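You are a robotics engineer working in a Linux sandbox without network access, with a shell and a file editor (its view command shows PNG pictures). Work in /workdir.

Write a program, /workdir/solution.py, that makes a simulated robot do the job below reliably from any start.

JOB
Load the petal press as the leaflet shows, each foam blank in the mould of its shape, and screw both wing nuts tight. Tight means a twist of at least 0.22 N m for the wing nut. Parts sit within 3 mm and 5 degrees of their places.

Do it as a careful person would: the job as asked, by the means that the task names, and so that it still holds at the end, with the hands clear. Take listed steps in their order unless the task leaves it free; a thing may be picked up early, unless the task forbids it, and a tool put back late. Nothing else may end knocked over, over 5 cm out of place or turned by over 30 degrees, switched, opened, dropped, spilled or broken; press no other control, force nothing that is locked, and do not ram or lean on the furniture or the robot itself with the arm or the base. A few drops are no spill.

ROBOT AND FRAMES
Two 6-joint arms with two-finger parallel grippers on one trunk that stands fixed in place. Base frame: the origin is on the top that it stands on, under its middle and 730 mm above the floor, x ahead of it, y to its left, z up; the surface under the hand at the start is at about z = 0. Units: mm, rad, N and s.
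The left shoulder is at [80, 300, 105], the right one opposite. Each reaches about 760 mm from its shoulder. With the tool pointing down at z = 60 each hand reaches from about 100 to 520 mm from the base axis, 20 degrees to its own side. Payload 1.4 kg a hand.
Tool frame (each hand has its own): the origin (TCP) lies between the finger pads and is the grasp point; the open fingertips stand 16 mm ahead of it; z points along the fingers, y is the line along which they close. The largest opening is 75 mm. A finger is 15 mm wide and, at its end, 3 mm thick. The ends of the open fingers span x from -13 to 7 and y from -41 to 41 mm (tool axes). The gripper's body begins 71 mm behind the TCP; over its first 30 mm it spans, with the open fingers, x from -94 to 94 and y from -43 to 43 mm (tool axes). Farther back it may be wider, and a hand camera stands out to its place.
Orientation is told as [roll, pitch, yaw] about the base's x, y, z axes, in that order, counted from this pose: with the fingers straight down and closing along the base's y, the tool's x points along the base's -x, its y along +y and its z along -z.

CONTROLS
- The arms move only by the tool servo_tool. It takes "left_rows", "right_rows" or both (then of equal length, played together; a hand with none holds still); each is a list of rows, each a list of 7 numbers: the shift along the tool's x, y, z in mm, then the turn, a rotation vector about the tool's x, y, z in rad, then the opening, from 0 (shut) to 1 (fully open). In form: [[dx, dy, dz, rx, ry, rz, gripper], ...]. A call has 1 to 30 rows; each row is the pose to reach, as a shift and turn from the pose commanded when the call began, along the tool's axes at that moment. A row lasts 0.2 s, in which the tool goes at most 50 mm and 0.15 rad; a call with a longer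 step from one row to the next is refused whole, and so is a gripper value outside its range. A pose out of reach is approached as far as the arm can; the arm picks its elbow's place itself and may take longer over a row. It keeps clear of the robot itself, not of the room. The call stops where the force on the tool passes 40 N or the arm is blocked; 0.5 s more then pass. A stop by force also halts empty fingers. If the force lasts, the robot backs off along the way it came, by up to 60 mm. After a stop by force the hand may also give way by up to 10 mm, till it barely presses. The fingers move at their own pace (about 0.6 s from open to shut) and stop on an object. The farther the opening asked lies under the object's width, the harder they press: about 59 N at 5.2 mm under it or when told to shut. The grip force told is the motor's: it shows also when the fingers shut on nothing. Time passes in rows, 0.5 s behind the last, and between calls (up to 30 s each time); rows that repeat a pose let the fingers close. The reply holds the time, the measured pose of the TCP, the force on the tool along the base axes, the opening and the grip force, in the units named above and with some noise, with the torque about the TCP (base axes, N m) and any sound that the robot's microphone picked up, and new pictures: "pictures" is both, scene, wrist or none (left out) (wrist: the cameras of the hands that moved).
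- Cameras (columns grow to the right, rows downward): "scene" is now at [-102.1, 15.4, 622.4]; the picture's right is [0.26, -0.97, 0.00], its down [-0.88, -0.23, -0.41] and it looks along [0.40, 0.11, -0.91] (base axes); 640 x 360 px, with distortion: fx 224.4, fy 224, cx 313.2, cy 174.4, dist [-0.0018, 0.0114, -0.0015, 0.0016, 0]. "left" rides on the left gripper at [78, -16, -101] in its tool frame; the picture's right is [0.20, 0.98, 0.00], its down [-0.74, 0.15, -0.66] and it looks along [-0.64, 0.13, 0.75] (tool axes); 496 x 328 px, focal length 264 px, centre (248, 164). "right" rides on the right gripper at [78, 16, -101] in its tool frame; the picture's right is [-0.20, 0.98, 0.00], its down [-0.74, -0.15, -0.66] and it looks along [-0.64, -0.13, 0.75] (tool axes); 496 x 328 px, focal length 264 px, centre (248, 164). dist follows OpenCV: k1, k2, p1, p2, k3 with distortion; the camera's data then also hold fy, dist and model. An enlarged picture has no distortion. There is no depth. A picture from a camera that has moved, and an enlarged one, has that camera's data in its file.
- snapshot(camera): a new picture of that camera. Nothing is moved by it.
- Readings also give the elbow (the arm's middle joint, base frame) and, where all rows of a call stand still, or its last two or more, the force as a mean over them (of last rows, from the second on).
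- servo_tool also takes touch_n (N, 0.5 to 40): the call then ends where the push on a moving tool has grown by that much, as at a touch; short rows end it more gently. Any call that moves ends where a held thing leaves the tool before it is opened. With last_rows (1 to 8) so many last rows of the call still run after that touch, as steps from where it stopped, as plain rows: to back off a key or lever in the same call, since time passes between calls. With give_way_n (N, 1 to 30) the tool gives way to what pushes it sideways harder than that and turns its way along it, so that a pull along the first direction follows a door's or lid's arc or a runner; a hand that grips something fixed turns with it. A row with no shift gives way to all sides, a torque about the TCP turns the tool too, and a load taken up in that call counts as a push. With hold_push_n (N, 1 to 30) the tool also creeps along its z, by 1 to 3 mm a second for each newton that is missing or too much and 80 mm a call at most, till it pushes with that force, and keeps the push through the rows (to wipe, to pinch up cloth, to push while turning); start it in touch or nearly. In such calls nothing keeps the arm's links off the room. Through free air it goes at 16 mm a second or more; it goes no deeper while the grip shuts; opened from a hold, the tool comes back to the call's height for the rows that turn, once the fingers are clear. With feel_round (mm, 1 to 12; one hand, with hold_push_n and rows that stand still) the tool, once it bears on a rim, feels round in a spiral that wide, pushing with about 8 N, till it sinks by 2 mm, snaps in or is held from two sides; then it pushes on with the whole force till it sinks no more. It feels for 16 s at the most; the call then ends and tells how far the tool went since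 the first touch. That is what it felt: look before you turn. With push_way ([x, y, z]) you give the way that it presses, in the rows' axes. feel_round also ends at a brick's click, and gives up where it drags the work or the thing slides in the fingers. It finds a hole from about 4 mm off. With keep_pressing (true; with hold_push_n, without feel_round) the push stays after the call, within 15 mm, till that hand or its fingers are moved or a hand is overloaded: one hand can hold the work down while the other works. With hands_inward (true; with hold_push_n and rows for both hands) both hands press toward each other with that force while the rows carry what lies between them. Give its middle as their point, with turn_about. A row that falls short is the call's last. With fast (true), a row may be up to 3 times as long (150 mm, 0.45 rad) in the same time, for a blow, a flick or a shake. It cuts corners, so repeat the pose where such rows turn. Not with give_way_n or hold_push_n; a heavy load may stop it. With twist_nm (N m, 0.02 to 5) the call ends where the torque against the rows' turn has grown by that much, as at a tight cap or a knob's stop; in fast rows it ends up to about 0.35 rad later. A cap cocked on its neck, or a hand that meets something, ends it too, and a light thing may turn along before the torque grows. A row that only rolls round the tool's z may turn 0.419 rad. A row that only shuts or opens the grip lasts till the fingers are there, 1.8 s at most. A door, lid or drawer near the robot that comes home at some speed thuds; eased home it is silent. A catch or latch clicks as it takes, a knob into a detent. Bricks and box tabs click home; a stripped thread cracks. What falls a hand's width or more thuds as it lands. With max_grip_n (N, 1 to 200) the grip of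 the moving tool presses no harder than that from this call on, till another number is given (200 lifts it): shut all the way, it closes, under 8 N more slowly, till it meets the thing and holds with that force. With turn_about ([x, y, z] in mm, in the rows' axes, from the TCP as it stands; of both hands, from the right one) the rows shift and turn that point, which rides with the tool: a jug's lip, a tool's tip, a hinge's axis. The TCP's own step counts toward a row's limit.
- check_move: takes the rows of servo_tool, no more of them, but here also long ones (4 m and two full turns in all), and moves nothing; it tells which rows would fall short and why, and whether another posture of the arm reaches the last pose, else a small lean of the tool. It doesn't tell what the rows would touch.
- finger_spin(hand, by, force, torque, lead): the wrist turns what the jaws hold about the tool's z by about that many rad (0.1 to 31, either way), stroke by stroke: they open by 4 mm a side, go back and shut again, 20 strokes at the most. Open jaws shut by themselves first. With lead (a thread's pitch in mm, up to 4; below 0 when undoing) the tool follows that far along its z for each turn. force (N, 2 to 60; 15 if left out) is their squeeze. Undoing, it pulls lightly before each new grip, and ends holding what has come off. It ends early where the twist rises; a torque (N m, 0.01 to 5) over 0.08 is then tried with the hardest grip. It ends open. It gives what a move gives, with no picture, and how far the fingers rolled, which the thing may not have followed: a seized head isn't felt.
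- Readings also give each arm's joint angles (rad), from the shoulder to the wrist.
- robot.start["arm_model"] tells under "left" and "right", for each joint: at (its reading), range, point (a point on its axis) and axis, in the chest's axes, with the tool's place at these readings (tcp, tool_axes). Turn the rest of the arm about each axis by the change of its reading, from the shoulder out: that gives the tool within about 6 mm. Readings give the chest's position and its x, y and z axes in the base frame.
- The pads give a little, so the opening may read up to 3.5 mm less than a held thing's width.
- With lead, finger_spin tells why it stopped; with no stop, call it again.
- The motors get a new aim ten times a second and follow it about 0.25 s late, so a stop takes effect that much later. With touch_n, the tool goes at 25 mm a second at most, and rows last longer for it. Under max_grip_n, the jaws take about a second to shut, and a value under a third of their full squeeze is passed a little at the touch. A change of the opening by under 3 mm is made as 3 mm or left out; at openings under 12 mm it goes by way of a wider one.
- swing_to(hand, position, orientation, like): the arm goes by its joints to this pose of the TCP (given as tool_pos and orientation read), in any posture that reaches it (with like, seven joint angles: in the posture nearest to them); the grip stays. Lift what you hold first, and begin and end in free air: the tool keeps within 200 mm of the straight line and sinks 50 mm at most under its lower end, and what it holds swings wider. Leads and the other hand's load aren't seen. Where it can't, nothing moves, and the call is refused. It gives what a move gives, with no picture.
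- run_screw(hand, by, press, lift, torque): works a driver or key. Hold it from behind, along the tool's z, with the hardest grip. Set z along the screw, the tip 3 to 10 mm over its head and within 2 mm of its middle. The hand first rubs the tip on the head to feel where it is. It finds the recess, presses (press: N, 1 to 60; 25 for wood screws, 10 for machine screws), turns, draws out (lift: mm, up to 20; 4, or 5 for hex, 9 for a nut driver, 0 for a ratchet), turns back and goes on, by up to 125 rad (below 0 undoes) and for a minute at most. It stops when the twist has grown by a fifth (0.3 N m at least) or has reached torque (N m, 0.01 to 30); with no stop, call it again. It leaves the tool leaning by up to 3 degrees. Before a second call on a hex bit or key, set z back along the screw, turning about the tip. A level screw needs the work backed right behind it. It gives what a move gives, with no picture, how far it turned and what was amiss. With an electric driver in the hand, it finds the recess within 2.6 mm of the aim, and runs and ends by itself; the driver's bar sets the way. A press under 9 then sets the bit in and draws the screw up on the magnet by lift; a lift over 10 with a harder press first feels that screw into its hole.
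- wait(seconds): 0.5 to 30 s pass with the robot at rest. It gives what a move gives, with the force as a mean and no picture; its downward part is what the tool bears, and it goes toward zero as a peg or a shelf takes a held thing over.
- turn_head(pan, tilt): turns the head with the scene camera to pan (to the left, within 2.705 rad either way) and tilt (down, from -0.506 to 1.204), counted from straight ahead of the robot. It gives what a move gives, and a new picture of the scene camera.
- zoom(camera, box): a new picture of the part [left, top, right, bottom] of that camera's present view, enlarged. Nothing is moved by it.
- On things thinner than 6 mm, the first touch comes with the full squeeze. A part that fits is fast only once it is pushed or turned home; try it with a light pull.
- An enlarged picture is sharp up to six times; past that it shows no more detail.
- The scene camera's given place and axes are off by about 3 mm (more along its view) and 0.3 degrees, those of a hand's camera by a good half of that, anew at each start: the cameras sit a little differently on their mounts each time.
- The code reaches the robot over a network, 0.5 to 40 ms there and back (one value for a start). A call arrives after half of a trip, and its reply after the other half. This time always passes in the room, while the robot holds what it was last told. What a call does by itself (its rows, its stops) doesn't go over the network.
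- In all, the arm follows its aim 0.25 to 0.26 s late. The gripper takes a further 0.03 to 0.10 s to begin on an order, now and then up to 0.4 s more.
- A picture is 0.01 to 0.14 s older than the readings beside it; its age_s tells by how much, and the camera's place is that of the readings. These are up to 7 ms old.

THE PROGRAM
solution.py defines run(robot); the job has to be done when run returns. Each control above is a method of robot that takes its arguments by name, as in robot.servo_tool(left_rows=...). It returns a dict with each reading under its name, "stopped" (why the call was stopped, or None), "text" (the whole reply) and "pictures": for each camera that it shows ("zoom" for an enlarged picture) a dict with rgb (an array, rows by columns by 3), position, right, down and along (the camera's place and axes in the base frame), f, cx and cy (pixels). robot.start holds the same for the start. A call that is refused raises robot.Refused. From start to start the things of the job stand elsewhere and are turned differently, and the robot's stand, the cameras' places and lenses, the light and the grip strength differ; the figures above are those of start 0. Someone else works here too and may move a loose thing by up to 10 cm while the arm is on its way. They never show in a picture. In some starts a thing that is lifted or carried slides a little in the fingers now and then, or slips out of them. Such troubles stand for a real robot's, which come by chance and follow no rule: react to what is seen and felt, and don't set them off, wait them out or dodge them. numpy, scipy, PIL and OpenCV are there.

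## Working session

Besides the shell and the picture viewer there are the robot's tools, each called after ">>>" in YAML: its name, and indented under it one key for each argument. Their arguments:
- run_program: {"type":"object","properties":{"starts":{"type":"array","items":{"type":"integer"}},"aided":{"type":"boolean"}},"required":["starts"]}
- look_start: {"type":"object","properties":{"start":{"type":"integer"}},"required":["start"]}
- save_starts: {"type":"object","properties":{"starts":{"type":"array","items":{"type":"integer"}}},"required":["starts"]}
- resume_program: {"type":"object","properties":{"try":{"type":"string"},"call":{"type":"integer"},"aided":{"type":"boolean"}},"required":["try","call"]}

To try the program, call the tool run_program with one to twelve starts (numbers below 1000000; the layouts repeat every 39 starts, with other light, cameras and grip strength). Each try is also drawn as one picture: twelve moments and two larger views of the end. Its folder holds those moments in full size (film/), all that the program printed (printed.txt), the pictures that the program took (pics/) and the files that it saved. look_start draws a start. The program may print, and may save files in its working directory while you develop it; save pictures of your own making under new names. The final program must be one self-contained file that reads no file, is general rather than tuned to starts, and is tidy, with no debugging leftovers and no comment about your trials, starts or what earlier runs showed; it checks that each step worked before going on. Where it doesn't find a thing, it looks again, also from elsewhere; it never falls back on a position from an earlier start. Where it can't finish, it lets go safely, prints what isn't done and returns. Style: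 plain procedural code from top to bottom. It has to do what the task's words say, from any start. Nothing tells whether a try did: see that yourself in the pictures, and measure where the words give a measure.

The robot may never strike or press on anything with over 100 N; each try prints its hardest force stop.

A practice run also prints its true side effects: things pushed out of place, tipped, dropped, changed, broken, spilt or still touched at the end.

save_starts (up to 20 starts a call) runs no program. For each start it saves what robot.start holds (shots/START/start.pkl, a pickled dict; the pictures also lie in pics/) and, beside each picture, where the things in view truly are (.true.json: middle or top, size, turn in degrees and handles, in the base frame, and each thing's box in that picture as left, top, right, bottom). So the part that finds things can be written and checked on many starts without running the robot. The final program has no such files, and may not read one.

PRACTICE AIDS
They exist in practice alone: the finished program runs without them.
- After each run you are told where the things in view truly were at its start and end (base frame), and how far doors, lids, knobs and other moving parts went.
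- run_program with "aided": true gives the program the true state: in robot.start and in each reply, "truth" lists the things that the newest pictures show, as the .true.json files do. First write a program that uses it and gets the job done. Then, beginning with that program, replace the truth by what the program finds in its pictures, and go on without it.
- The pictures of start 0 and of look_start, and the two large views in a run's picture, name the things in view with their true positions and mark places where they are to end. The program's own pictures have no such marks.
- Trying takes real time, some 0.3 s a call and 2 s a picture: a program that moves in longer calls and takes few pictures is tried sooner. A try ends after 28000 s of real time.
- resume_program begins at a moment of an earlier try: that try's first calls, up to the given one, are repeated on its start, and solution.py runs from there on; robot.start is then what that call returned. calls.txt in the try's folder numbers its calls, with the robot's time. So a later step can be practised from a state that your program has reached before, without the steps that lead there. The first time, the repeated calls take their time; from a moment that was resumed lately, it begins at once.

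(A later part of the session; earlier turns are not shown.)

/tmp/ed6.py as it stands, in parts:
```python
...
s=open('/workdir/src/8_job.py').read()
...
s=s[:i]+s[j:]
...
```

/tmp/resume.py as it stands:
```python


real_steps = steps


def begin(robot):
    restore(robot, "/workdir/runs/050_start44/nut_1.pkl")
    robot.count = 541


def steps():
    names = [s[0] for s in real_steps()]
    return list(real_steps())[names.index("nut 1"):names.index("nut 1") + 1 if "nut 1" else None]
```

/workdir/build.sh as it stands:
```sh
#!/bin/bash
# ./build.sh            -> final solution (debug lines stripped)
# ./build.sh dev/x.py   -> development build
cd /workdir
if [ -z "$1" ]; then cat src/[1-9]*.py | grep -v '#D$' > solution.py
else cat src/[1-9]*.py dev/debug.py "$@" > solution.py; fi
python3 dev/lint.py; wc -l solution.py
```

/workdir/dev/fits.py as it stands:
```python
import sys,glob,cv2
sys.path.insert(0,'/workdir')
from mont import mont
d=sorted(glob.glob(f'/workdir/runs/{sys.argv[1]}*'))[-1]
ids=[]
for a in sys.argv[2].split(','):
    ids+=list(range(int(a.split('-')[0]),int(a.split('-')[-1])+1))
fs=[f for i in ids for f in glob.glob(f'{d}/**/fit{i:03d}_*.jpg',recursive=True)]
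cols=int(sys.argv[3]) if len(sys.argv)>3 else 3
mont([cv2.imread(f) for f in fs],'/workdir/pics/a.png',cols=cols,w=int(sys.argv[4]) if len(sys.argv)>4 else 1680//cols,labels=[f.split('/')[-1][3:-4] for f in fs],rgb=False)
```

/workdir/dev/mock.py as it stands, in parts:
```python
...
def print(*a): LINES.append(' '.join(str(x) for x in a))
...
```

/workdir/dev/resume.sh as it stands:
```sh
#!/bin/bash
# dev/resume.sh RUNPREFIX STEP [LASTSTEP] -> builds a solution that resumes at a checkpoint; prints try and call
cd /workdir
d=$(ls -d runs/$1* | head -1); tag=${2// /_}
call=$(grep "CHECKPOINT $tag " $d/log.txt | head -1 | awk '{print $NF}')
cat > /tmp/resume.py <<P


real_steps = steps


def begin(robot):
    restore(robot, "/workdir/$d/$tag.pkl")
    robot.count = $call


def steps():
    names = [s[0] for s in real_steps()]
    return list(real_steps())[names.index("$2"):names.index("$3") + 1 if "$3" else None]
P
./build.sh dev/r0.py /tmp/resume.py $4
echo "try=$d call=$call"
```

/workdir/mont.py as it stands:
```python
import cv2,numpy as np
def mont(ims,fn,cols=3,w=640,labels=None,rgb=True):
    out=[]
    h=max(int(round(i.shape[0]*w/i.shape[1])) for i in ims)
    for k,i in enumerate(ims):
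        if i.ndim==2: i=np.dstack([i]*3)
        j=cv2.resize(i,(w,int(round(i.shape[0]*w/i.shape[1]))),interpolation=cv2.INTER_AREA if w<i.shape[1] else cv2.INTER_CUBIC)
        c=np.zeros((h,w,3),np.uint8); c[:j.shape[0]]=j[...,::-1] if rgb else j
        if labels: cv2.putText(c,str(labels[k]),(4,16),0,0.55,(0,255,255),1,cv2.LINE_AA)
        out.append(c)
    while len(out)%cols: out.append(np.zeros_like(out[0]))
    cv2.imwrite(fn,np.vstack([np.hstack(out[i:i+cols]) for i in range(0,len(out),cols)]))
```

>>> run_program:
  starts: [79,91,52,86,88,89,92,93,94,95,96,97]
  aided: true

```text
start 79: the program ran to its end; ended at 1608 s after 966 calls; force stops 0; side effects: none; picture: runs/058_start79/film.png
truly, at the start (base frame, mm): press base middle [302.0, -7.0, 59.0], turned -80.0 degrees; petal mould middle [385.0, 331.0, 12.0], turned 95.0 degrees; leaf blank middle [375.0, 185.0, 16.0], turned -90.0 degrees; mould cover middle [455.0, -445.0, 12.0], turned 108.0 degrees; petal mould middle [536.0, 380.0, 12.0], turned -69.0 degrees; lily blank middle [480.0, 185.0, 16.0], turned -90.0 degrees; mould cover middle [412.0, -248.0, 12.0], turned 93.0 degrees; petal mould middle [205.0, 355.0, 11.0], turned 130.0 degrees; tulip blank middle [270.0, 185.0, 16.0], turned -90.0 degrees; mould cover middle [181.0, -419.0, 10.0], turned -67.0 degrees; clamp bar middle [425.0, -40.0, 7.0], turned -87.0 degrees; washer middle [286.0, -181.0, 15.0], turned 94.0 degrees; washer middle [290.0, -243.0, 15.0], turned 94.0 degrees; wing nut middle [141.0, -141.0, 9.0], turned -57.0 degrees; wing nut middle [288.0, -415.0, 15.0], turned -166.0 degrees; parts board middle [375.0, 285.0, 7.0], turned -90.0 degrees
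truly, at the end (base frame, mm): press base middle [301.0, -7.0, 59.0], turned -81.0 degrees; petal mould middle [302.0, -7.0, 20.0], turned 99.0 degrees; mould cover middle [301.0, -6.0, 32.0], turned -81.0 degrees; petal mould middle [301.0, -6.0, 44.0], turned -81.0 degrees; mould cover middle [301.0, -8.0, 56.0], turned 99.0 degrees; petal mould middle [302.0, -6.0, 68.0], turned 99.0 degrees; mould cover middle [301.0, -8.0, 79.0], turned 99.0 degrees; clamp bar middle [301.0, -6.0, 92.0], turned -81.0 degrees; washer middle [291.0, 62.0, 100.0], turned 106.0 degrees; washer middle [313.0, -76.0, 100.0], turned -52.0 degrees; wing nut middle [313.0, -76.0, 112.0], turned -165.0 degrees; wing nut middle [290.0, 62.0, 112.0], turned 77.0 degrees
The press is loaded and both wing nuts are tight.

start 91: the program ran to its end; ended at 1640 s after 981 calls; force stops 0; side effects: none; picture: runs/058_start91/film.png
truly, at the start (base frame, mm): press base middle [272.0, 242.0, 59.0], turned -39.0 degrees; petal mould middle [317.0, 617.0, 12.0], turned -88.0 degrees; leaf blank middle [323.0, 455.0, 16.0], turned -88.0 degrees; mould cover middle [489.0, -194.0, 11.0], turned 76.0 degrees; petal mould middle [436.0, 678.0, 12.0], turned 55.0 degrees; lily blank middle [428.0, 459.0, 16.0], turned -88.0 degrees; mould cover middle [305.0, -141.0, 12.0], turned -105.0 degrees; petal mould middle [201.0, 684.0, 12.0], turned 91.0 degrees; mould cover middle [152.0, -155.0, 11.0], turned -97.0 degrees; clamp bar middle [387.0, 40.0, 13.0], turned -1.0 degrees; washer middle [262.0, 71.0, 15.0], turned 89.0 degrees; washer middle [261.0, 9.0, 15.0], turned 89.0 degrees; wing nut middle [163.0, 82.0, 15.0], turned -68.0 degrees; wing nut middle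 [19.0, 114.0, 9.0], turned -89.0 degrees; leaflet middle [596.0, 256.0, 133.0], turned -90.0 degrees; parts board middle [320.0, -59.0, 7.0], turned -91.0 degrees
truly, at the end (base frame, mm): press base middle [272.0, 242.0, 59.0], turned -39.0 degrees; petal mould middle [271.0, 242.0, 20.0], turned 141.0 degrees; mould cover middle [272.0, 241.0, 32.0], turned 141.0 degrees; petal mould middle [271.0, 242.0, 44.0], turned -39.0 degrees; mould cover middle [271.0, 242.0, 56.0], turned -39.0 degrees; petal mould middle [273.0, 242.0, 68.0], turned -39.0 degrees; mould cover middle [273.0, 242.0, 80.0], turned -39.0 degrees; clamp bar middle [271.0, 242.0, 92.0], turned -39.0 degrees; washer middle [217.0, 286.0, 100.0], turned 109.0 degrees; washer middle [326.0, 199.0, 100.0], turned -79.0 degrees; wing nut middle [326.0, 198.0, 112.0], turned 170.0 degrees; wing nut middle [217.0, 286.0, 112.0], turned -176.0 degrees
! slip blue mould [332.31 539.72  58.43]
! setback: the blue mould isn't in its place
! slip bar [312.68  31.41 182.22]
! setback: the bar isn't in its place
The press is loaded and both wing nuts are tight.

start 52: the program ran to its end; ended at 1787 s after 1087 calls; force stops 1, the hardest at 40 N; side effects: none; picture: runs/058_start52/film.png
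truly, at the start (base frame, mm): press base middle [272.0, 242.0, 59.0], turned -39.0 degrees; petal mould middle [317.0, 617.0, 12.0], turned -88.0 degrees; leaf blank middle [323.0, 455.0, 16.0], turned -88.0 degrees; mould cover middle [489.0, -194.0, 11.0], turned 76.0 degrees; petal mould middle [436.0, 678.0, 12.0], turned 55.0 degrees; lily blank middle [428.0, 459.0, 16.0], turned -88.0 degrees; mould cover middle [305.0, -141.0, 12.0], turned -105.0 degrees; petal mould middle [201.0, 684.0, 12.0], turned 91.0 degrees; mould cover middle [152.0, -155.0, 11.0], turned -97.0 degrees; clamp bar middle [387.0, 40.0, 13.0], turned -1.0 degrees; washer middle [262.0, 71.0, 15.0], turned 89.0 degrees; washer middle [261.0, 9.0, 15.0], turned 89.0 degrees; wing nut middle [163.0, 82.0, 15.0], turned -68.0 degrees; wing nut middle [19.0, 114.0, 9.0], turned -89.0 degrees; leaflet middle [596.0, 256.0, 133.0], turned -90.0 degrees; parts board middle [320.0, -59.0, 7.0], turned -91.0 degrees
truly, at the end (base frame, mm): press base middle [272.0, 242.0, 59.0], turned -39.0 degrees; petal mould middle [272.0, 241.0, 20.0], turned 141.0 degrees; mould cover middle [271.0, 242.0, 32.0], turned -39.0 degrees; petal mould middle [272.0, 241.0, 44.0], turned -39.0 degrees; mould cover middle [271.0, 242.0, 56.0], turned -40.0 degrees; petal mould middle [272.0, 241.0, 68.0], turned -39.0 degrees; mould cover middle [271.0, 242.0, 80.0], turned -39.0 degrees; clamp bar middle [271.0, 242.0, 93.0], turned -39.0 degrees; washer middle [326.0, 198.0, 100.0], turned -101.0 degrees; washer middle [218.0, 286.0, 100.0], turned -140.0 degrees; wing nut middle [326.0, 198.0, 112.0], turned 89.0 degrees; wing nut middle [217.0, 286.0, 112.0], turned 92.0 degrees
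! setback: the nut 1 isn't where it was
The press is loaded and both wing nuts are tight.

start 86: the program ran to its end; ended at 1742 s after 1051 calls; force stops 0; side effects: none; picture: runs/058_start86/film.png
truly, at the start (base frame, mm): press base middle [259.0, 135.0, 59.0], turned -83.0 degrees; petal mould middle [302.0, 509.0, 12.0], turned -93.0 degrees; leaf blank middle [295.0, 347.0, 16.0], turned -93.0 degrees; mould cover middle [487.0, -219.0, 12.0], turned 169.0 degrees; petal mould middle [410.0, 573.0, 12.0], turned -79.0 degrees; lily blank middle [400.0, 343.0, 16.0], turned -93.0 degrees; mould cover middle [325.0, -207.0, 12.0], turned -90.0 degrees; petal mould middle [116.0, 538.0, 10.0], turned 45.0 degrees; tulip blank middle [190.0, 352.0, 16.0], turned -93.0 degrees; mould cover middle [154.0, -242.0, 10.0], turned 92.0 degrees; clamp bar middle [410.0, 58.0, 11.0], turned 95.0 degrees; washer middle [265.0, -15.0, 15.0], turned 90.0 degrees; washer middle [265.0, -77.0, 15.0], turned 90.0 degrees; wing nut middle [210.0, -100.0, 15.0], turned 73.0 degrees; wing nut middle [91.0, -12.0, 9.0], turned -157.0 degrees; parts board middle [325.0, -145.0, 7.0], turned -90.0 degrees
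truly, at the end (base frame, mm): press base middle [259.0, 135.0, 59.0], turned -84.0 degrees; petal mould middle [258.0, 136.0, 20.0], turned 96.0 degrees; mould cover middle [258.0, 136.0, 32.0], turned -84.0 degrees; petal mould middle [258.0, 136.0, 44.0], turned 96.0 degrees; mould cover middle [259.0, 135.0, 56.0], turned -84.0 degrees; petal mould middle [258.0, 136.0, 68.0], turned -84.0 degrees; mould cover middle [259.0, 135.0, 79.0], turned 96.0 degrees; clamp bar middle [258.0, 135.0, 92.0], turned 96.0 degrees; washer middle [252.0, 204.0, 100.0], turned 133.0 degrees; washer middle [267.0, 65.0, 100.0], turned 103.0 degrees; wing nut middle [266.0, 66.0, 112.0], turned 75.0 degrees; wing nut middle [251.0, 205.0, 112.0], turned 115.0 degrees
! setback: the nut 2 isn't where it was
The press is loaded and both wing nuts are tight.

start 88: the program ran to its end; ended at 1776 s after 1087 calls; force stops 0; side effects: none; picture: runs/058_start88/film.png
truly, at the start (base frame, mm): press base middle [273.0, 203.0, 59.0], turned 25.0 degrees; petal mould middle [356.0, 540.0, 12.0], turned -93.0 degrees; leaf blank middle [349.0, 378.0, 16.0], turned -93.0 degrees; mould cover middle [544.0, -172.0, 11.0], turned -116.0 degrees; petal mould middle [508.0, 554.0, 12.0], turned -87.0 degrees; lily blank middle [454.0, 373.0, 16.0], turned -93.0 degrees; mould cover middle [361.0, -252.0, 12.0], turned 102.0 degrees; petal mould middle [243.0, 621.0, 12.0], turned -63.0 degrees; tulip blank middle [244.0, 383.0, 16.0], turned -93.0 degrees; mould cover middle [201.0, -192.0, 11.0], turned -149.0 degrees; clamp bar middle [467.0, 62.0, 13.0], turned 87.0 degrees; washer middle [315.0, 35.0, 15.0], turned 90.0 degrees; washer middle [315.0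, -27.0, 15.0], turned 90.0 degrees; wing nut middle [125.0, 67.0, 9.0], turned -93.0 degrees; wing nut middle [261.0, -55.0, 15.0], turned -14.0 degrees; parts board middle [353.0, 478.0, 7.0], turned -93.0 degrees
truly, at the end (base frame, mm): press base middle [273.0, 203.0, 59.0], turned 25.0 degrees; petal mould middle [273.0, 203.0, 20.0], turned -155.0 degrees; mould cover middle [274.0, 203.0, 32.0], turned 25.0 degrees; petal mould middle [273.0, 203.0, 44.0], turned -156.0 degrees; mould cover middle [274.0, 204.0, 56.0], turned -155.0 degrees; petal mould middle [274.0, 203.0, 68.0], turned -155.0 degrees; mould cover middle [274.0, 203.0, 80.0], turned 25.0 degrees; clamp bar middle [273.0, 204.0, 93.0], turned -155.0 degrees; washer middle [209.0, 175.0, 101.0], turned 135.0 degrees; wing nut middle [210.0, 174.0, 112.0], turned 86.0 degrees; wing nut middle [337.0, 233.0, 112.0], turned 95.0 degrees
! setback: the leaf isn't in its place
! setback: the fingers have missed the leaf
! setback: the blue cover isn't where it was
! slip orange mould [414.15 316.25 165.22]
! setback: the orange mould isn't in its place
! slip orange cover [ 346.81 -195.69   50.41]
! setback: the orange cover has slipped out of the fingers
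! setback: the nut 1 isn't where it was
! setback: the nut 2 isn't where it was
The press is loaded and both wing nuts are tight.

start 89: the program ran to its end; ended at 2139 s after 1380 calls; force stops 0; side effects: none; picture: runs/058_start89/film.png
truly, at the start (base frame, mm): press base middle [386.0, 194.0, 59.0], turned -145.0 degrees; petal mould middle [381.0, 521.0, 12.0], turned 89.0 degrees; leaf blank middle [372.0, 367.0, 16.0], turned -89.0 degrees; mould cover middle [486.0, -252.0, 12.0], turned -157.0 degrees; petal mould middle [474.0, 570.0, 12.0], turned 106.0 degrees; lily blank middle [477.0, 368.0, 16.0], turned -89.0 degrees; mould cover middle [347.0, -264.0, 12.0], turned 89.0 degrees; petal mould middle [269.0, 571.0, 12.0], turned 72.0 degrees; tulip blank middle [267.0, 366.0, 16.0], turned -89.0 degrees; mould cover middle [173.0, -175.0, 11.0], turned -31.0 degrees; clamp bar middle [428.0, -19.0, 13.0], turned -2.0 degrees; washer middle [304.0, 15.0, 15.0], turned 88.0 degrees; washer middle [302.0, -47.0, 15.0], turned 88.0 degrees; wing nut middle [299.0, -107.0, 15.0], turned -121.0 degrees; wing nut middle [114.0, 42.0, 9.0], turned 108.0 degrees; parts board middle [371.0, 467.0, 7.0], turned -89.0 degrees
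truly, at the end (base frame, mm): press base middle [386.0, 193.0, 59.0], turned -145.0 degrees; petal mould middle [387.0, 194.0, 20.0], turned 35.0 degrees; mould cover middle [387.0, 193.0, 32.0], turned 35.0 degrees; petal mould middle [386.0, 194.0, 44.0], turned 35.0 degrees; mould cover middle [387.0, 193.0, 56.0], turned 35.0 degrees; petal mould middle [386.0, 193.0, 68.0], turned 35.0 degrees; mould cover middle [385.0, 193.0, 80.0], turned 35.0 degrees; clamp bar middle [385.0, 193.0, 93.0], turned 35.0 degrees; washer middle [329.0, 153.0, 101.0], turned 100.0 degrees; washer middle [444.0, 233.0, 100.0], turned 114.0 degrees; wing nut middle [444.0, 233.0, 112.0], turned 108.0 degrees; wing nut middle [329.0, 153.0, 112.0], turned 84.0 degrees
! setback: the nut 1 isn't where it was
The press is loaded and both wing nuts are tight.

start 92: the program ran to its end; ended at 1608 s after 989 calls; force stops 0; side effects: none; picture: runs/058_start92/film.png
truly, at the start (base frame, mm): press base middle [305.0, 204.0, 59.0], turned -18.0 degrees; petal mould middle [353.0, 590.0, 12.0], turned 120.0 degrees; leaf blank middle [339.0, 400.0, 16.0], turned -94.0 degrees; mould cover middle [475.0, -186.0, 12.0], turned -145.0 degrees; petal mould middle [504.0, 548.0, 12.0], turned 74.0 degrees; lily blank middle [444.0, 393.0, 16.0], turned -94.0 degrees; mould cover middle [340.0, -170.0, 12.0], turned -89.0 degrees; petal mould middle [121.0, 474.0, 9.0], turned 118.0 degrees; mould cover middle [229.0, -244.0, 12.0], turned -112.0 degrees; clamp bar middle [419.0, 14.0, 13.0], turned -121.0 degrees; washer middle [276.0, 21.0, 15.0], turned 91.0 degrees; washer middle [277.0, -41.0, 15.0], turned 91.0 degrees; wing nut middle [237.0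, 43.0, 15.0], turned 99.0 degrees; wing nut middle [263.0, -108.0, 15.0], turned -18.0 degrees; parts board middle [339.0, -108.0, 7.0], turned -89.0 degrees; parts board middle [346.0, 500.0, 7.0], turned -94.0 degrees
truly, at the end (base frame, mm): press base middle [305.0, 204.0, 59.0], turned -18.0 degrees; petal mould middle [304.0, 205.0, 20.0], turned -18.0 degrees; mould cover middle [304.0, 204.0, 32.0], turned 162.0 degrees; petal mould middle [305.0, 203.0, 44.0], turned -18.0 degrees; mould cover middle [305.0, 204.0, 56.0], turned -18.0 degrees; petal mould middle [305.0, 204.0, 68.0], turned -18.0 degrees; mould cover middle [304.0, 204.0, 80.0], turned -18.0 degrees; clamp bar middle [304.0, 205.0, 93.0], turned -18.0 degrees; washer middle [238.0, 227.0, 101.0], turned 64.0 degrees; washer middle [371.0, 182.0, 100.0], turned 163.0 degrees; wing nut middle [371.0, 183.0, 112.0], turned 113.0 degrees; wing nut middle [238.0, 226.0, 112.0], turned 168.0 degrees
! setback: the nut 1 isn't where it was
! setback: the nut 1 can't be handed over
The press is loaded and both wing nuts are tight.

start 93: the program ran to its end; ended at 1912 s after 1233 calls; force stops 0; side effects: none; picture: runs/058_start93/film.png
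truly, at the start (base frame, mm): press base middle [315.0, 201.0, 59.0], turned 40.0 degrees; petal mould middle [352.0, 637.0, 12.0], turned 172.0 degrees; leaf blank middle [375.0, 385.0, 16.0], turned -90.0 degrees; mould cover middle [489.0, -217.0, 12.0], turned -119.0 degrees; petal mould middle [541.0, 528.0, 12.0], turned 178.0 degrees; lily blank middle [480.0, 385.0, 16.0], turned -90.0 degrees; mould cover middle [375.0, -157.0, 12.0], turned -90.0 degrees; petal mould middle [109.0, 491.0, 6.0], turned 116.0 degrees; tulip blank middle [270.0, 385.0, 16.0], turned -90.0 degrees; mould cover middle [199.0, -197.0, 11.0], turned 170.0 degrees; clamp bar middle [492.0, -24.0, 13.0], turned 84.0 degrees; washer middle [315.0, 35.0, 15.0], turned 90.0 degrees; washer middle [315.0, -27.0, 15.0], turned 90.0 degrees; wing nut middle [171.0, 35.0, 9.0], turned 53.0 degrees; wing nut middle [253.0, -81.0, 15.0], turned 172.0 degrees; parts board middle [375.0, 485.0, 7.0], turned -90.0 degrees
truly, at the end (base frame, mm): press base middle [315.0, 200.0, 59.0], turned 39.0 degrees; petal mould middle [315.0, 201.0, 20.0], turned -141.0 degrees; mould cover middle [315.0, 201.0, 32.0], turned 40.0 degrees; petal mould middle [315.0, 200.0, 44.0], turned -141.0 degrees; mould cover middle [316.0, 200.0, 56.0], turned -141.0 degrees; petal mould middle [315.0, 200.0, 68.0], turned 39.0 degrees; mould cover middle [314.0, 200.0, 80.0], turned -141.0 degrees; clamp bar middle [315.0, 200.0, 93.0], turned 40.0 degrees; washer middle [261.0, 156.0, 101.0], turned 106.0 degrees; wing nut middle [261.0, 156.0, 112.0], turned -165.0 degrees; wing nut middle [369.0, 245.0, 112.0], turned 125.0 degrees
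! setback: the leaf isn't in its place
! setback: the fingers have missed the leaf
! setback: the fingers have missed the nut 1
The press is loaded and both wing nuts are tight.

start 94: the program ran to its end; ended at 1540 s after 952 calls; force stops 0; side effects: none; picture: runs/058_start94/film.png
truly, at the start (base frame, mm): press base middle [309.0, 229.0, 59.0], turned -10.0 degrees; petal mould middle [354.0, 636.0, 12.0], turned 78.0 degrees; leaf blank middle [363.0, 404.0, 16.0], turned -92.0 degrees; mould cover middle [492.0, -132.0, 12.0], turned 93.0 degrees; petal mould middle [539.0, 573.0, 11.0], turned 63.0 degrees; lily blank middle [468.0, 400.0, 16.0], turned -92.0 degrees; mould cover middle [375.0, -157.0, 12.0], turned -90.0 degrees; petal mould middle [203.0, 522.0, 12.0], turned 17.0 degrees; tulip blank middle [258.0, 408.0, 16.0], turned -92.0 degrees; mould cover middle [226.0, -164.0, 12.0], turned 10.0 degrees; clamp bar middle [440.0, 5.0, 13.0], turned 0.0 degrees; washer middle [315.0, 35.0, 15.0], turned 90.0 degrees; washer middle [315.0, -27.0, 15.0], turned 90.0 degrees; wing nut middle [116.0, -45.0, 9.0], turned 104.0 degrees; wing nut middle [161.0, 14.0, 9.0], turned 143.0 degrees; parts board middle [375.0, -95.0, 7.0], turned -90.0 degrees
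truly, at the end (base frame, mm): press base middle [309.0, 229.0, 59.0], turned -10.0 degrees; petal mould middle [308.0, 228.0, 20.0], turned -10.0 degrees; mould cover middle [308.0, 230.0, 32.0], turned 170.0 degrees; petal mould middle [309.0, 229.0, 44.0], turned -10.0 degrees; mould cover middle [309.0, 230.0, 56.0], turned -10.0 degrees; petal mould middle [308.0, 230.0, 68.0], turned -10.0 degrees; mould cover middle [308.0, 230.0, 80.0], turned 170.0 degrees; clamp bar middle [309.0, 230.0, 93.0], turned -10.0 degrees; washer middle [377.0, 217.0, 100.0], turned 49.0 degrees; washer middle [240.0, 242.0, 100.0], turned -123.0 degrees; wing nut middle [378.0, 217.0, 112.0], turned 80.0 degrees; wing nut middle [240.0, 241.0, 112.0], turned 158.0 degrees
! slip leaf [366.8  402.24  53.71]
! setback: the leaf has slipped out of the fingers
The press is loaded and both wing nuts are tight.

start 95: the program ran to its end; ended at 1635 s after 1006 calls; force stops 0; side effects: none; picture: runs/058_start95/film.png
truly, at the start (base frame, mm): press base middle [404.0, 150.0, 59.0], turned 139.0 degrees; petal mould middle [367.0, 551.0, 12.0], turned 102.0 degrees; leaf blank middle [345.0, 341.0, 16.0], turned -96.0 degrees; mould cover middle [505.0, -279.0, 12.0], turned -104.0 degrees; petal mould middle [481.0, 571.0, 12.0], turned -89.0 degrees; lily blank middle [449.0, 330.0, 16.0], turned -96.0 degrees; mould cover middle [375.0, -207.0, 12.0], turned -90.0 degrees; petal mould middle [180.0, 495.0, 11.0], turned 168.0 degrees; tulip blank middle [241.0, 352.0, 16.0], turned -96.0 degrees; mould cover middle [240.0, -210.0, 12.0], turned 24.0 degrees; clamp bar middle [440.0, -45.0, 13.0], turned 0.0 degrees; washer middle [315.0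, -15.0, 15.0], turned 90.0 degrees; washer middle [315.0, -77.0, 15.0], turned 90.0 degrees; wing nut middle [219.0, 29.0, 9.0], turned 91.0 degrees; wing nut middle [170.0, -82.0, 9.0], turned -138.0 degrees; parts board middle [356.0, 440.0, 7.0], turned -96.0 degrees
truly, at the end (base frame, mm): press base middle [403.0, 148.0, 59.0], turned 138.0 degrees; petal mould middle [404.0, 148.0, 20.0], turned -42.0 degrees; mould cover middle [403.0, 149.0, 32.0], turned -42.0 degrees; petal mould middle [404.0, 149.0, 44.0], turned 138.0 degrees; mould cover middle [404.0, 148.0, 56.0], turned -42.0 degrees; petal mould middle [403.0, 149.0, 68.0], turned 138.0 degrees; mould cover middle [403.0, 149.0, 80.0], turned -42.0 degrees; clamp bar middle [403.0, 149.0, 92.0], turned -42.0 degrees; washer middle [456.0, 103.0, 100.0], turned 137.0 degrees; washer middle [352.0, 195.0, 100.0], turned 114.0 degrees; wing nut middle [351.0, 195.0, 112.0], turned -158.0 degrees; wing nut middle [456.0, 102.0, 112.0], turned 134.0 degrees
! setback: the nut 1 isn't where it was
The press is loaded and both wing nuts are tight.

start 96: the program ran to its end; ended at 1728 s after 1060 calls; force stops 0; side effects: none; picture: runs/058_start96/film.png
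truly, at the start (base frame, mm): press base middle [305.0, 205.0, 59.0], turned 73.0 degrees; petal mould middle [360.0, 580.0, 12.0], turned -92.0 degrees; leaf blank middle [355.0, 418.0, 16.0], turned -92.0 degrees; mould cover middle [527.0, -151.0, 12.0], turned -29.0 degrees; petal mould middle [532.0, 623.0, 11.0], turned -106.0 degrees; lily blank middle [460.0, 414.0, 16.0], turned -92.0 degrees; mould cover middle [375.0, -157.0, 12.0], turned -90.0 degrees; petal mould middle [62.0, 510.0, 6.0], turned -120.0 degrees; tulip blank middle [250.0, 422.0, 16.0], turned -92.0 degrees; mould cover middle [195.0, -104.0, 11.0], turned -177.0 degrees; clamp bar middle [456.0, 96.0, 11.0], turned -67.0 degrees; washer middle [315.0, 35.0, 15.0], turned 90.0 degrees; washer middle [315.0, -27.0, 15.0], turned 90.0 degrees; wing nut middle [258.0, -224.0, 15.0], turned -168.0 degrees; wing nut middle [307.0, -167.0, 15.0], turned 170.0 degrees; parts board middle [358.0, 518.0, 7.0], turned -92.0 degrees
truly, at the end (base frame, mm): press base middle [305.0, 205.0, 59.0], turned 73.0 degrees; petal mould middle [305.0, 206.0, 20.0], turned 73.0 degrees; mould cover middle [304.0, 206.0, 32.0], turned -107.0 degrees; petal mould middle [304.0, 205.0, 44.0], turned -107.0 degrees; mould cover middle [306.0, 206.0, 56.0], turned -108.0 degrees; petal mould middle [305.0, 205.0, 68.0], turned -107.0 degrees; mould cover middle [305.0, 206.0, 80.0], turned -108.0 degrees; clamp bar middle [305.0, 205.0, 93.0], turned -107.0 degrees; washer middle [326.0, 271.0, 100.0], turned -11.0 degrees; wing nut middle [284.0, 138.0, 112.0], turned 167.0 degrees; wing nut middle [326.0, 272.0, 112.0], turned 166.0 degrees
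! setback: the nut 1 isn't where it was
! setback: the nut 2 isn't where it was
The press is loaded and both wing nuts are tight.

start 97: the program ran to its end; ended at 1605 s after 984 calls; force stops 0; side effects: none; picture: runs/058_start97/film.png
truly, at the start (base frame, mm): press base middle [315.0, 206.0, 59.0], turned 5.0 degrees; petal mould middle [364.0, 554.0, 12.0], turned -97.0 degrees; leaf blank middle [345.0, 393.0, 16.0], turned -97.0 degrees; mould cover middle [510.0, -133.0, 12.0], turned 65.0 degrees; petal mould middle [469.0, 621.0, 12.0], turned -88.0 degrees; lily blank middle [450.0, 381.0, 16.0], turned -97.0 degrees; mould cover middle [392.0, -154.0, 12.0], turned 83.0 degrees; petal mould middle [229.0, 528.0, 12.0], turned 156.0 degrees; mould cover middle [234.0, -222.0, 12.0], turned 57.0 degrees; clamp bar middle [477.0, 76.0, 12.0], turned 92.0 degrees; washer middle [315.0, 35.0, 15.0], turned 90.0 degrees; washer middle [315.0, -27.0, 15.0], turned 90.0 degrees; wing nut middle [161.0, -5.0, 9.0], turned -144.0 degrees; wing nut middle [254.0, 57.0, 15.0], turned -46.0 degrees; parts board middle [357.0, 492.0, 7.0], turned -97.0 degrees; parts board middle [375.0, -95.0, 7.0], turned -90.0 degrees
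truly, at the end (base frame, mm): press base middle [315.0, 206.0, 59.0], turned 5.0 degrees; petal mould middle [315.0, 205.0, 20.0], turned -175.0 degrees; mould cover middle [314.0, 206.0, 32.0], turned -175.0 degrees; petal mould middle [314.0, 205.0, 44.0], turned -175.0 degrees; mould cover middle [314.0, 206.0, 56.0], turned -175.0 degrees; petal mould middle [314.0, 205.0, 68.0], turned -175.0 degrees; mould cover middle [314.0, 207.0, 79.0], turned -175.0 degrees; clamp bar middle [314.0, 206.0, 92.0], turned -175.0 degrees; washer middle [245.0, 200.0, 100.0], turned 5.0 degrees; wing nut middle [245.0, 200.0, 112.0], turned 51.0 degrees; wing nut middle [385.0, 211.0, 112.0], turned 173.0 degrees
! setback: the nut 1 isn't where it was
The press is loaded and both wing nuts are tight.
```

```bash
cd /workdir; for r in 057_start52 057_start81 057_start87 058_start89 058_start93; do echo == $r; python3 - $r <<'E'
import sys,re
t=open(f'/workdir/runs/{sys.argv[1]}/log.txt').read()
for st in t.split('\nSTEP nut')[1:]:
    ks=st.split('   stroke start')[1:]
    for k in ks[-3:]:
        tw=[float(m.split()[-1]) for m in re.findall(r'twist .*M=\[([^\]]*)\]',k)]
        e=re.search(r'stroke end.*',k)
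        if tw: print(' ',k.split('\n')[0], e and e.group(0), len(tw), tw[:4], tw[4:-4:8], tw[-4:])
E
done; python3 dev/sum.py 058 | grep "^  nut\|==" | cut -c1-130
```

```text
== 057_start52
   -91 z 103.2 stroke end 22 free False tight True 78 [0.08, 0.24, 0.29, 0.29] [0.24, 0.07, 0.3, 0.3, 0.31, 0.36, 0.39, 0.47, 0.5] [0.52, 0.51, 0.73, 0.86]
== 057_start81
   -92 z 103.1 stroke end -39 free False tight True 5 [0.06, 0.37, 0.5, 0.73] [] [0.37, 0.5, 0.73, 0.87]
   -98 z 103.2 stroke end 23 free False tight True 83 [-0.13, 0.2, 0.15, 0.15] [0.15, 0.05, 0.26, 0.29, 0.32, 0.33, 0.39, 0.47, 0.49, 0.55] [0.54, 0.54, 0.56, 0.79]
== 057_start87
   -108 z 102.9 stroke end -59 free False tight True 20 [-0.08, 0.22, 0.33, 0.42] [0.46, 0.55] [0.52, 0.55, 0.53, 0.58]
   -97 z 102.9 stroke end 31 free False tight True 86 [-0.11, 0.19, 0.15, 0.15] [0.13, 0.13, 0.25, 0.24, 0.32, 0.37, 0.38, 0.43, 0.46, 0.54] [0.51, 0.56, 0.57, 0.69]
== 058_start89
   -108 z 103.1 stroke end 99 free False tight False 116 [-0.08, 0.11, 0.15, 0.14] [0.16, 0.16, 0.19, 0.24, 0.23, 0.26, 0.28, 0.34, 0.41, 0.02, 0.02, 0.03, 0.08, 0.08] [0.06, 0.04, 0.08, 0.03]
   21 z 103.0 stroke end 100 free False tight False 52 [-0.05, 0.2, 0.13, 0.16] [0.1, 0.15, 0.44, 0.07, 0.46, 0.03] [0.03, 0.05, 0.08, 0.02]
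   -108 z 103.0 stroke end -93 free False tight True 11 [-0.11, 0.19, 0.24, 0.35] [0.46] [0.54, 0.59, 0.57, 0.61]
   -71 z 103.6 stroke end 89 free False tight True 95 [0.08, 0.2, 0.15, 0.13] [0.13, 0.17, 0.1, 0.15, 0.2, 0.26, 0.29, 0.32, 0.35, 0.42, 0.42] [0.49, 0.5, 0.58, 0.77]
== 058_start93
   -104 z 104.2 stroke end 94 free False tight False 124 [-0.07, 0.06, 0.11, 0.12] [0.13, 0.05, 0.06, 0.06, 0.05, 0.06, 0.11, 0.06, 0.13, 0.08, 0.09, 0.11, 0.16, 0.16, 0.12] [0.19, 0.15, 0.17, 0.14]
   -83 z 104.1 stroke end 74 free False tight True 87 [0.02, 0.1, 0.18, 0.21] [0.26, 0.26, 0.26, 0.3, 0.32, 0.38, 0.39, 0.43, 0.46, 0.52] [0.53, 0.54, 0.57, 0.55]
   -107 z 103.3 stroke end -21 free False tight True 27 [0.04, 0.19, 0.3, 0.38] [0.42, 0.43, 0.46] [0.52, 0.58, 0.69, 0.76]
== 058_start52
  nut 1        takes 2 low ['239'] strokes 13 tw [0.5, 0.55, 0.55, 0.53, 0.59] n=97 ["! setback: the nut 1 isn't where it was"]
  nut 2        takes 3 strokes 14 tw [0.55, 0.59, 0.57, 0.53, 0.56] n=80 ['STOPPED stopped in row 4 (left hand): the force on the 
== 058_start79
  nut 1        takes 2 low ['255'] align 5 strokes 13 tw [0.06, 0.3, 0.52, 0.7, 0.9] n=5
  nut 2        takes 2 strokes 13 tw [0.48, 0.5, 0.51, 0.7, 0.83] n=88 ['SHORT time_s: 1455.0 [35.18  5.49 99.89 65.3  -2.34 87.6 
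== 058_start86
  nut 1        takes 2 strokes 13 tw [0.46, 0.46, 0.54, 0.55, 0.76] n=63
  nut 2        takes 2 low ['270'] strokes 13 tw [0.48, 0.49, 0.5, 0.68, 0.84] n=110 ["! setback: the nut 2 isn't where it was"]
== 058_start88
  nut 1        takes 2 low ['265'] strokes 14 tw [0.41, 0.47, 0.51, 0.74, 0.91] n=7 ["! setback: the nut 1 isn't where it was"]
  nut 2        takes 2 low ['313'] strokes 13 tw [0.49, 0.49, 0.48, 0.49, 0.84] n=51 ["! setback: the nut 2 isn't where it was"]
== 058_start89
  nut 1        takes 2 low ['246'] strokes 17 tw [0.53, 0.54, 0.59, 0.57, 0.61] n=317 ["! setback: the nut 1 isn't where it was", 
  nut 2        takes 2 strokes 13 tw [0.48, 0.49, 0.5, 0.58, 0.77] n=95
== 058_start91
  nut 1        takes 2 strokes 14 tw [0.06, 0.38, 0.56, 0.71, 0.9] n=5
  nut 2        takes 3 strokes 13 tw [0.4, 0.56, 0.61, 0.53, 0.68] n=7
== 058_start92
  nut 1        takes 3 low ['242', '243'] strokes 13 tw [-0.01, 0.34, 0.57, 0.72, 0.82] n=5 ["! setback: the nut 1 isn't where it 
  nut 2        takes 2 strokes 13 tw [0.39, 0.4, 0.45, 0.6, 0.81] n=66
== 058_start93
  nut 1        takes 3 strokes 13 tw [0.6, 0.53, 0.54, 0.57, 0.55] n=211 ['! setback: the fingers have missed the nut 1']
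  nut 2        takes 2 strokes 14 tw [0.46, 0.52, 0.58, 0.69, 0.76] n=27
== 058_start94
  nut 1        takes 2 strokes 14 tw [0.55, 0.55, 0.53, 0.55, 0.68] n=29
  nut 2        takes 2 strokes 13 tw [-0.01, 0.31, 0.55, 0.7, 0.91] n=5
== 058_start95
  nut 1        takes 2 low ['266'] strokes 14 tw [0.12, 0.36, 0.53, 0.6, 0.69] n=5 ["! setback: the nut 1 isn't where it was"]
  nut 2        takes 2 strokes 14 tw [0.09, 0.38, 0.59, 0.69, 0.82] n=5
== 058_start96
  nut 1        takes 2 low ['258'] strokes 14 tw [0.55, 0.52, 0.57, 0.53, 0.59] n=38 ["! setback: the nut 1 isn't where it was", '
  nut 2        takes 2 low ['310', '325'] strokes 13 tw [0.51, 0.56, 0.53, 0.55, 0.57] n=78 ["! setback: the nut 2 isn't where it 
== 058_start97
  nut 1        takes 2 low ['255'] strokes 14 tw [0.47, 0.53, 0.5, 0.57, 0.81] n=57 ["! setback: the nut 1 isn't where it was"]
  nut 2        takes 2 strokes 14 tw [0.07, 0.33, 0.57, 0.73, 0.88] n=5 ['SHORT time_s: 1527.8 [-42.54 -18.99 118.42  75.16   1.08
```

```bash
cd /workdir && cat > /tmp/again.py <<'E'


steps2 = steps


def steps():
    return steps2() + [s for s in real_steps() if s[0] == "nut 1"]
E
dev/resume.sh 058_start93 "nut 2" "" /tmp/again.py; for r in 52 79 97; do echo == $r; grep -B7 -A5 "force on the tool\|SHORT" runs/058_start$r/log.txt | grep -v "TRUTH" | cut -c1-170 | head -24; done; echo; awk '/^STEP nut 1/{p=1} /fork/{p=0} p' runs/058_start92/log.txt | grep -v "  try\|TRUTH" | cut -c1-150 | head -50
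```

```text
2183 solution.py
try=runs/058_start93 call=1001
== 52
   twist 90 t=1722 F=[-1.8  0.4  7.3] M=[-0.6   0.1   0.49] w=15.3 g=55.6
   twist 92 t=1723 F=[-0.2  2.1  5.2] M=[-0.56  0.06  0.45] w=15.3 g=55.8
   twist 93 t=1725 F=[-0.6  1.9  7.2] M=[-0.68  0.14  0.45] w=15.3 g=56.0
   twist 95 t=1726 F=[0.4 2.3 6.4] M=[-0.45  0.2   0.48] w=15.3 g=55.5
   twist 96 t=1727 F=[-1.   2.1  7.6] M=[-0.64  0.1   0.5 ] w=15.3 g=55.9
   twist 98 t=1729 F=[-1.1  1.   6.2] M=[-0.57  0.07  0.47] w=15.3 g=55.9
   twist 99 t=1730 F=[-0.2  2.6  6.9] M=[-0.67  0.15  0.46] w=15.3 g=56.3
   STOPPED stopped in row 4 (left hand): the force on the tool passed its limit at 40 N (the readings are from after the stop); the commanded pose is now the measured one
   stroke end 96 free False tight False
   fit#328 left base: q=0.87 n=93 chi=0.5 d=[-0.66  0.26 -0.27 -0.03 -0.06  0.09]
   fit#329 left nut 2: q=0.66 n=124 chi=1.5 d=[-0.55  0.43  0.08 -0.44 -0.11  7.98]
   REL nut 2 on base [-70.44  -0.08 102.31  -0.35  -0.24  53.82]
   stroke start -104 z 102.3
== 79
   REL nut 2 on base [-70.03   0.03 104.46   0.35  -0.26 -42.87]
   stroke start -105 z 104.5
   stroke end 95 free True tight False
   fit#328 right base: q=0.85 n=44 chi=0.0 d=[ 0.02  0.03  0.01 -0.03 -0.01  0.12]
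   fit#329 right nut 2: q=0.78 n=133 chi=0.8 d=[-0.18  0.04  0.06  0.45  0.04  7.52]
   REL nut 2 on base [-70.04   0.11 103.85   0.39  -0.23 -65.41]
   stroke start -83 z 103.8
   SHORT time_s: 1455.0 [35.18  5.49 99.89 65.3  -2.34 87.6 ]
   STOPPED None
   stroke end 94 free True tight False
   fit#330 right base: q=0.89 n=45 chi=0.1 d=[ 0.32  0.09  0.   -0.06 -0.03  0.05]
   fit#331 right nut 2: q=0.77 n=133 chi=0.4 d=[-0.22 -0.11 -0.27  0.39  0.28  0.97]
   REL nut 2 on base [-70.1    0.15 103.11   0.48   0.01 -64.42]
== 97
   REL nut 2 on base [-69.86  -0.05 104.68  -0.18  -0.25 -15.12]
   stroke start -100 z 104.7
   stroke end 107 free True tight False
   fit#340 left base: q=0.83 n=23 chi=0.0 d=[-0.09 -0.1   0.01 -0.    0.    0.11]
   fit#341 left nut 2: q=0.69 n=133 chi=0.6 d=[ 0.17 -0.29  0.26  0.37  0.04  5.54]
   REL nut 2 on base [-69.97   0.15 104.17  -0.35   0.13 -39.67]
   stroke start -83 z 104.2
   SHORT time_s: 1527.8 [-42.54 -18.99 118.42  75.16   1.08  91.36]
   STOPPED None
   stroke end 106 free True tight False
   fit#342 left base: q=0.84 n=22 chi=0.0 d=[ 0.26  0.51 -0.01  0.    0.01  0.13]
   fit#343 left nut 2: q=0.69 n=133 chi=0.3 d=[ 0.15 -0.19  0.21  0.34 -0.18  0.13]
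   REL nut 2 on base [-70.01   0.12 103.64  -0.25   0.3  -39.54]

STEP nut 1
   plan nut 1: 7 ways from 0.7, direct inf, relay inf
   way right [ 15.35  -2.16  -6.5   65.31 -75.13 -75.13]
   travel left legs=1 checks=1 margin=-0 least 17 ends 16 30
   travel right legs=1 checks=1 margin=-0 least 30 ends 30 30
   fit#242 right nut 1: q=0.25 n=138 chi=0.0 d=[-2.2   0.51  0.14 -0.54 -0.11 -1.66]
   candidate nut 1 0.46 [240.  52.] 0
   nut overlap 0.49
   fit#243 right nut 1: q=0.39 n=137 chi=0.0 d=[-0.37 -2.55  0.67  5.58 -0.03 -6.2 ]
! setback: the nut 1 isn't where it was
   travel right legs=1 checks=1 margin=-0 least 30 ends 30 30
   candidate nut 1 0.84 [236.  52.] 0
   candidate nut 1 0.73 [ 262. -110.] 0
   nut overlap 0.69
   fit#244 scene nut 1: q=0.80 n=137 chi=10.1 d=[ -2.99   1.74  -1.63  10.23   6.04 -15.22]
   plan nut 1: 7 ways from 0.7, direct inf, relay inf
   way right [ 13.14  -8.21  -6.5   51.05 -92.1  -92.1 ]
   travel right legs=1 checks=1 margin=-0 least 30 ends 30 30
   fit#245 right nut 1: q=0.70 n=132 chi=1.2 d=[-0.08 -1.74  1.47 -0.09 -0.02 -0.03]
   fit#246 right nut 1: q=0.63 n=131 chi=3.2 d=[ 1.56 -0.08 -0.31 -0.03 -0.09  0.11]
   fit#247 right nut 1: q=0.61 n=128 chi=1.2 d=[ 0.74 -0.04 -0.11 -0.04  0.02  0.  ]
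   align 4 [-0.08 -0.02 -1.17  0.03 -0.38  0.08]
   gripped nut 1: 12.9 of 39.2, 27.5 N
   fit#248 right nut 1: q=0.66 n=84 chi=1.7 d=[ 1.51  2.15 -0.72  2.03 -1.45  1.41]
   held [ 2.53  2.47 -0.68  2.19 -1.77  1.48]
   plan nut 1: 7 ways from 0.7, direct inf, relay inf
   meeting inf False
! setback: the nut 1 can't be handed over
   travel right legs=1 checks=1 margin=-0 least 19 ends 19 29
   fit#249 right nut 1: q=0.67 n=84 chi=0.1 d=[-0.01 -0.09  0.14  0.09  0.05  0.05]
   fit#250 right nut 1: q=0.62 n=135 chi=10.8 d=[-0.16  3.07  2.28 -0.71  2.08  8.05]
   plan nut 1: 7 ways from 0.7, direct inf, relay inf
   way right [ 15.35  -2.16  -6.5   65.31 -75.13 -75.13]
   travel right legs=1 checks=1 margin=-0 least 30 ends 30 30
   fit#251 right nut 1: q=0.69 n=137 chi=3.5 d=[-0.01 -0.62  1.93 -0.11  0.43  0.05]
   fit#252 right nut 1: q=0.63 n=136 chi=0.7 d=[-0.45  0.21  0.68 -0.14  0.16 -0.1 ]
   fit#253 right nut 1: q=0.61 n=135 chi=1.3 d=[-0.64  0.07 -0.06 -0.04  0.06  0.02]
   align 4 [ 0.55  0.59  0.16  0.24 -0.13  0.06]
   gripped nut 1: 10.4 of 39.2, 26.8 N
   fit#254 right nut 1: q=0.73 n=76 chi=0.5 d=[ 0.04 -0.55 -0.29 -0.51 -2.34 -0.31]
   held [-0.39 -0.22  0.12 -0.68 -2.15 -0.37]
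   plan nut 1: 7 ways from 0.7, direct inf, relay inf
   meeting 5.100387735065272 (array([218.99, -80.98, 163.22]), array([0.41, 0.56, 0.72]), array([  1.77,   0.  , -23.81,  -0.  , -12.  ,  -0.  ]))
   travel right legs=1 checks=1 margin=-0 least 22 ends 21 30
   fit#255 right nut 1: q=0.68 n=76 chi=0.2 d=[-0.29 -0.08 -0.06  0.31 -0.09  0.07]
   travel left legs=1 checks=1 margin=-0 least 25 ends 30 25
   fit#256 left nut 1: q=0.65 n=138 chi=21.9 d=[ 4.37  5.77 -0.51 -0.2  -1.63  3.07]
   fit#257 left nut 1: q=0.68 n=135 chi=11.5 d=[ 1.33  3.63 -0.88  0.29 -0.21  0.71]
   fit#258 left nut 1: q=0.69 n=134 chi=2.3 d=[ 0.56  1.12 -0.22  0.11 -0.14  0.16]
   align 1 [ 0.43 -0.65  0.06 -0.11  0.07 -0.17]
```

>>> resume_program:
  try: "runs/058_start93"
  call: 1001
  aided: true

```text
start 93: the program ran to its end; ended at 1938 s after 232 calls; force stops 0; side effects: none; picture: runs/059_start93/film.png
truly, at the start (base frame, mm): press base middle [315.0, 201.0, 59.0], turned 40.0 degrees; petal mould middle [352.0, 637.0, 12.0], turned 172.0 degrees; leaf blank middle [375.0, 385.0, 16.0], turned -90.0 degrees; mould cover middle [489.0, -217.0, 12.0], turned -119.0 degrees; petal mould middle [541.0, 528.0, 12.0], turned 178.0 degrees; lily blank middle [480.0, 385.0, 16.0], turned -90.0 degrees; mould cover middle [375.0, -157.0, 12.0], turned -90.0 degrees; petal mould middle [109.0, 491.0, 6.0], turned 116.0 degrees; tulip blank middle [270.0, 385.0, 16.0], turned -90.0 degrees; mould cover middle [199.0, -197.0, 11.0], turned 170.0 degrees; clamp bar middle [492.0, -24.0, 13.0], turned 84.0 degrees; washer middle [315.0, 35.0, 15.0], turned 90.0 degrees; washer middle [315.0, -27.0, 15.0], turned 90.0 degrees; wing nut middle [171.0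, 35.0, 9.0], turned 53.0 degrees; wing nut middle [253.0, -81.0, 15.0], turned 172.0 degrees; parts board middle [375.0, 485.0, 7.0], turned -90.0 degrees
truly, at the end (base frame, mm): press base middle [315.0, 200.0, 59.0], turned 39.0 degrees; petal mould middle [315.0, 201.0, 20.0], turned -140.0 degrees; mould cover middle [315.0, 201.0, 32.0], turned 40.0 degrees; petal mould middle [315.0, 200.0, 44.0], turned -141.0 degrees; mould cover middle [316.0, 200.0, 56.0], turned -141.0 degrees; petal mould middle [315.0, 200.0, 68.0], turned 39.0 degrees; mould cover middle [314.0, 200.0, 80.0], turned -141.0 degrees; clamp bar middle [315.0, 200.0, 93.0], turned 40.0 degrees; washer middle [369.0, 246.0, 100.0], turned -152.0 degrees; washer middle [261.0, 156.0, 101.0], turned 107.0 degrees; wing nut middle [261.0, 156.0, 112.0], turned -172.0 degrees; wing nut middle [369.0, 245.0, 112.0], turned 114.0 degrees
The press is loaded and both wing nuts are tight.
```

```bash
cd /workdir && awk '/^STEP nut 1/{p=1} p' runs/059_start93/log.txt | cut -c1-130 | head -40; grep "TRUTH wing" runs/059_start93/log.txt | tail -5; python3 dev/fits.py 058_start92 242,243,245,248,253,256 3 600
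```

```text
STEP nut 1
   fork 2.3 ('left', array([  10.,    0., -112.,   96.]))
   travel left legs=2 checks=3 margin=-0 least 8 ends 5 8
   fit#347 left base: q=0.83 n=24 chi=0.2 d=[-1.37 -0.29 -0.03  0.01  0.02 -0.48]
   fit#348 left nut 1: q=0.80 n=115 chi=0.9 d=[-0.36 -0.03 -0.18 -0.1   0.23 -7.55]
   REL nut 1 on base [ 69.75  -0.03 103.94  -0.11   0.22  -3.74]
   stroke start -112 z 103.9
   STOPPED stopped in row 5 (left hand): the torque grew by the amount asked; the commanded pose is now the measured one
   twist -109 t=1909 F=[4.8 1.  2.8] M=[-0.17  0.34 -0.07] w=14.9 g=50.0
   twist -107 t=1910 F=[-1.6  1.9  1.6] M=[-0.29  0.31  0.26] w=14.9 g=49.9
   twist -106 t=1911 F=[-4.   2.1 -0.3] M=[-0.39  0.47  0.34] w=15.1 g=50.1
   twist -104 t=1913 F=[-4.3  2.3  0.2] M=[-0.43  0.5   0.47] w=15.1 g=50.5
   twist -103 t=1914 F=[-3.8  1.8  0.2] M=[-0.38  0.46  0.55] w=15.1 g=49.8
   twist -101 t=1916 F=[-3.5  0.9 -0.5] M=[-0.37  0.41  0.55] w=15.1 g=49.4
   twist -100 t=1917 F=[-4.7  1.5  0.1] M=[-0.27  0.43  0.54] w=15.1 g=49.6
   twist -98 t=1918 F=[-4.8  1.8  0.1] M=[-0.32  0.43  0.58] w=15.1 g=49.5
   twist -97 t=1920 F=[-3.6  2.2  0.1] M=[-0.35  0.42  0.6 ] w=15.1 g=50.2
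   twist -95 t=1921 F=[-3.6  0.   0.2] M=[-0.3   0.51  0.57] w=15.1 g=49.4
   stroke end -99 free False tight True
   travel left legs=1 checks=1 margin=-0 least 9 ends 9 30
The press is loaded and both wing nuts are tight.
   TRUTH wing nut (258.0, 155.0, 144.0) -66.0 1
   TRUTH wing nut (369.0, 245.0, 112.0) 125.0 0
   TRUTH wing nut (261.0, 156.0, 130.0) -64.0 0
   TRUTH wing nut (261.0, 156.0, 120.0) -64.0 0
```

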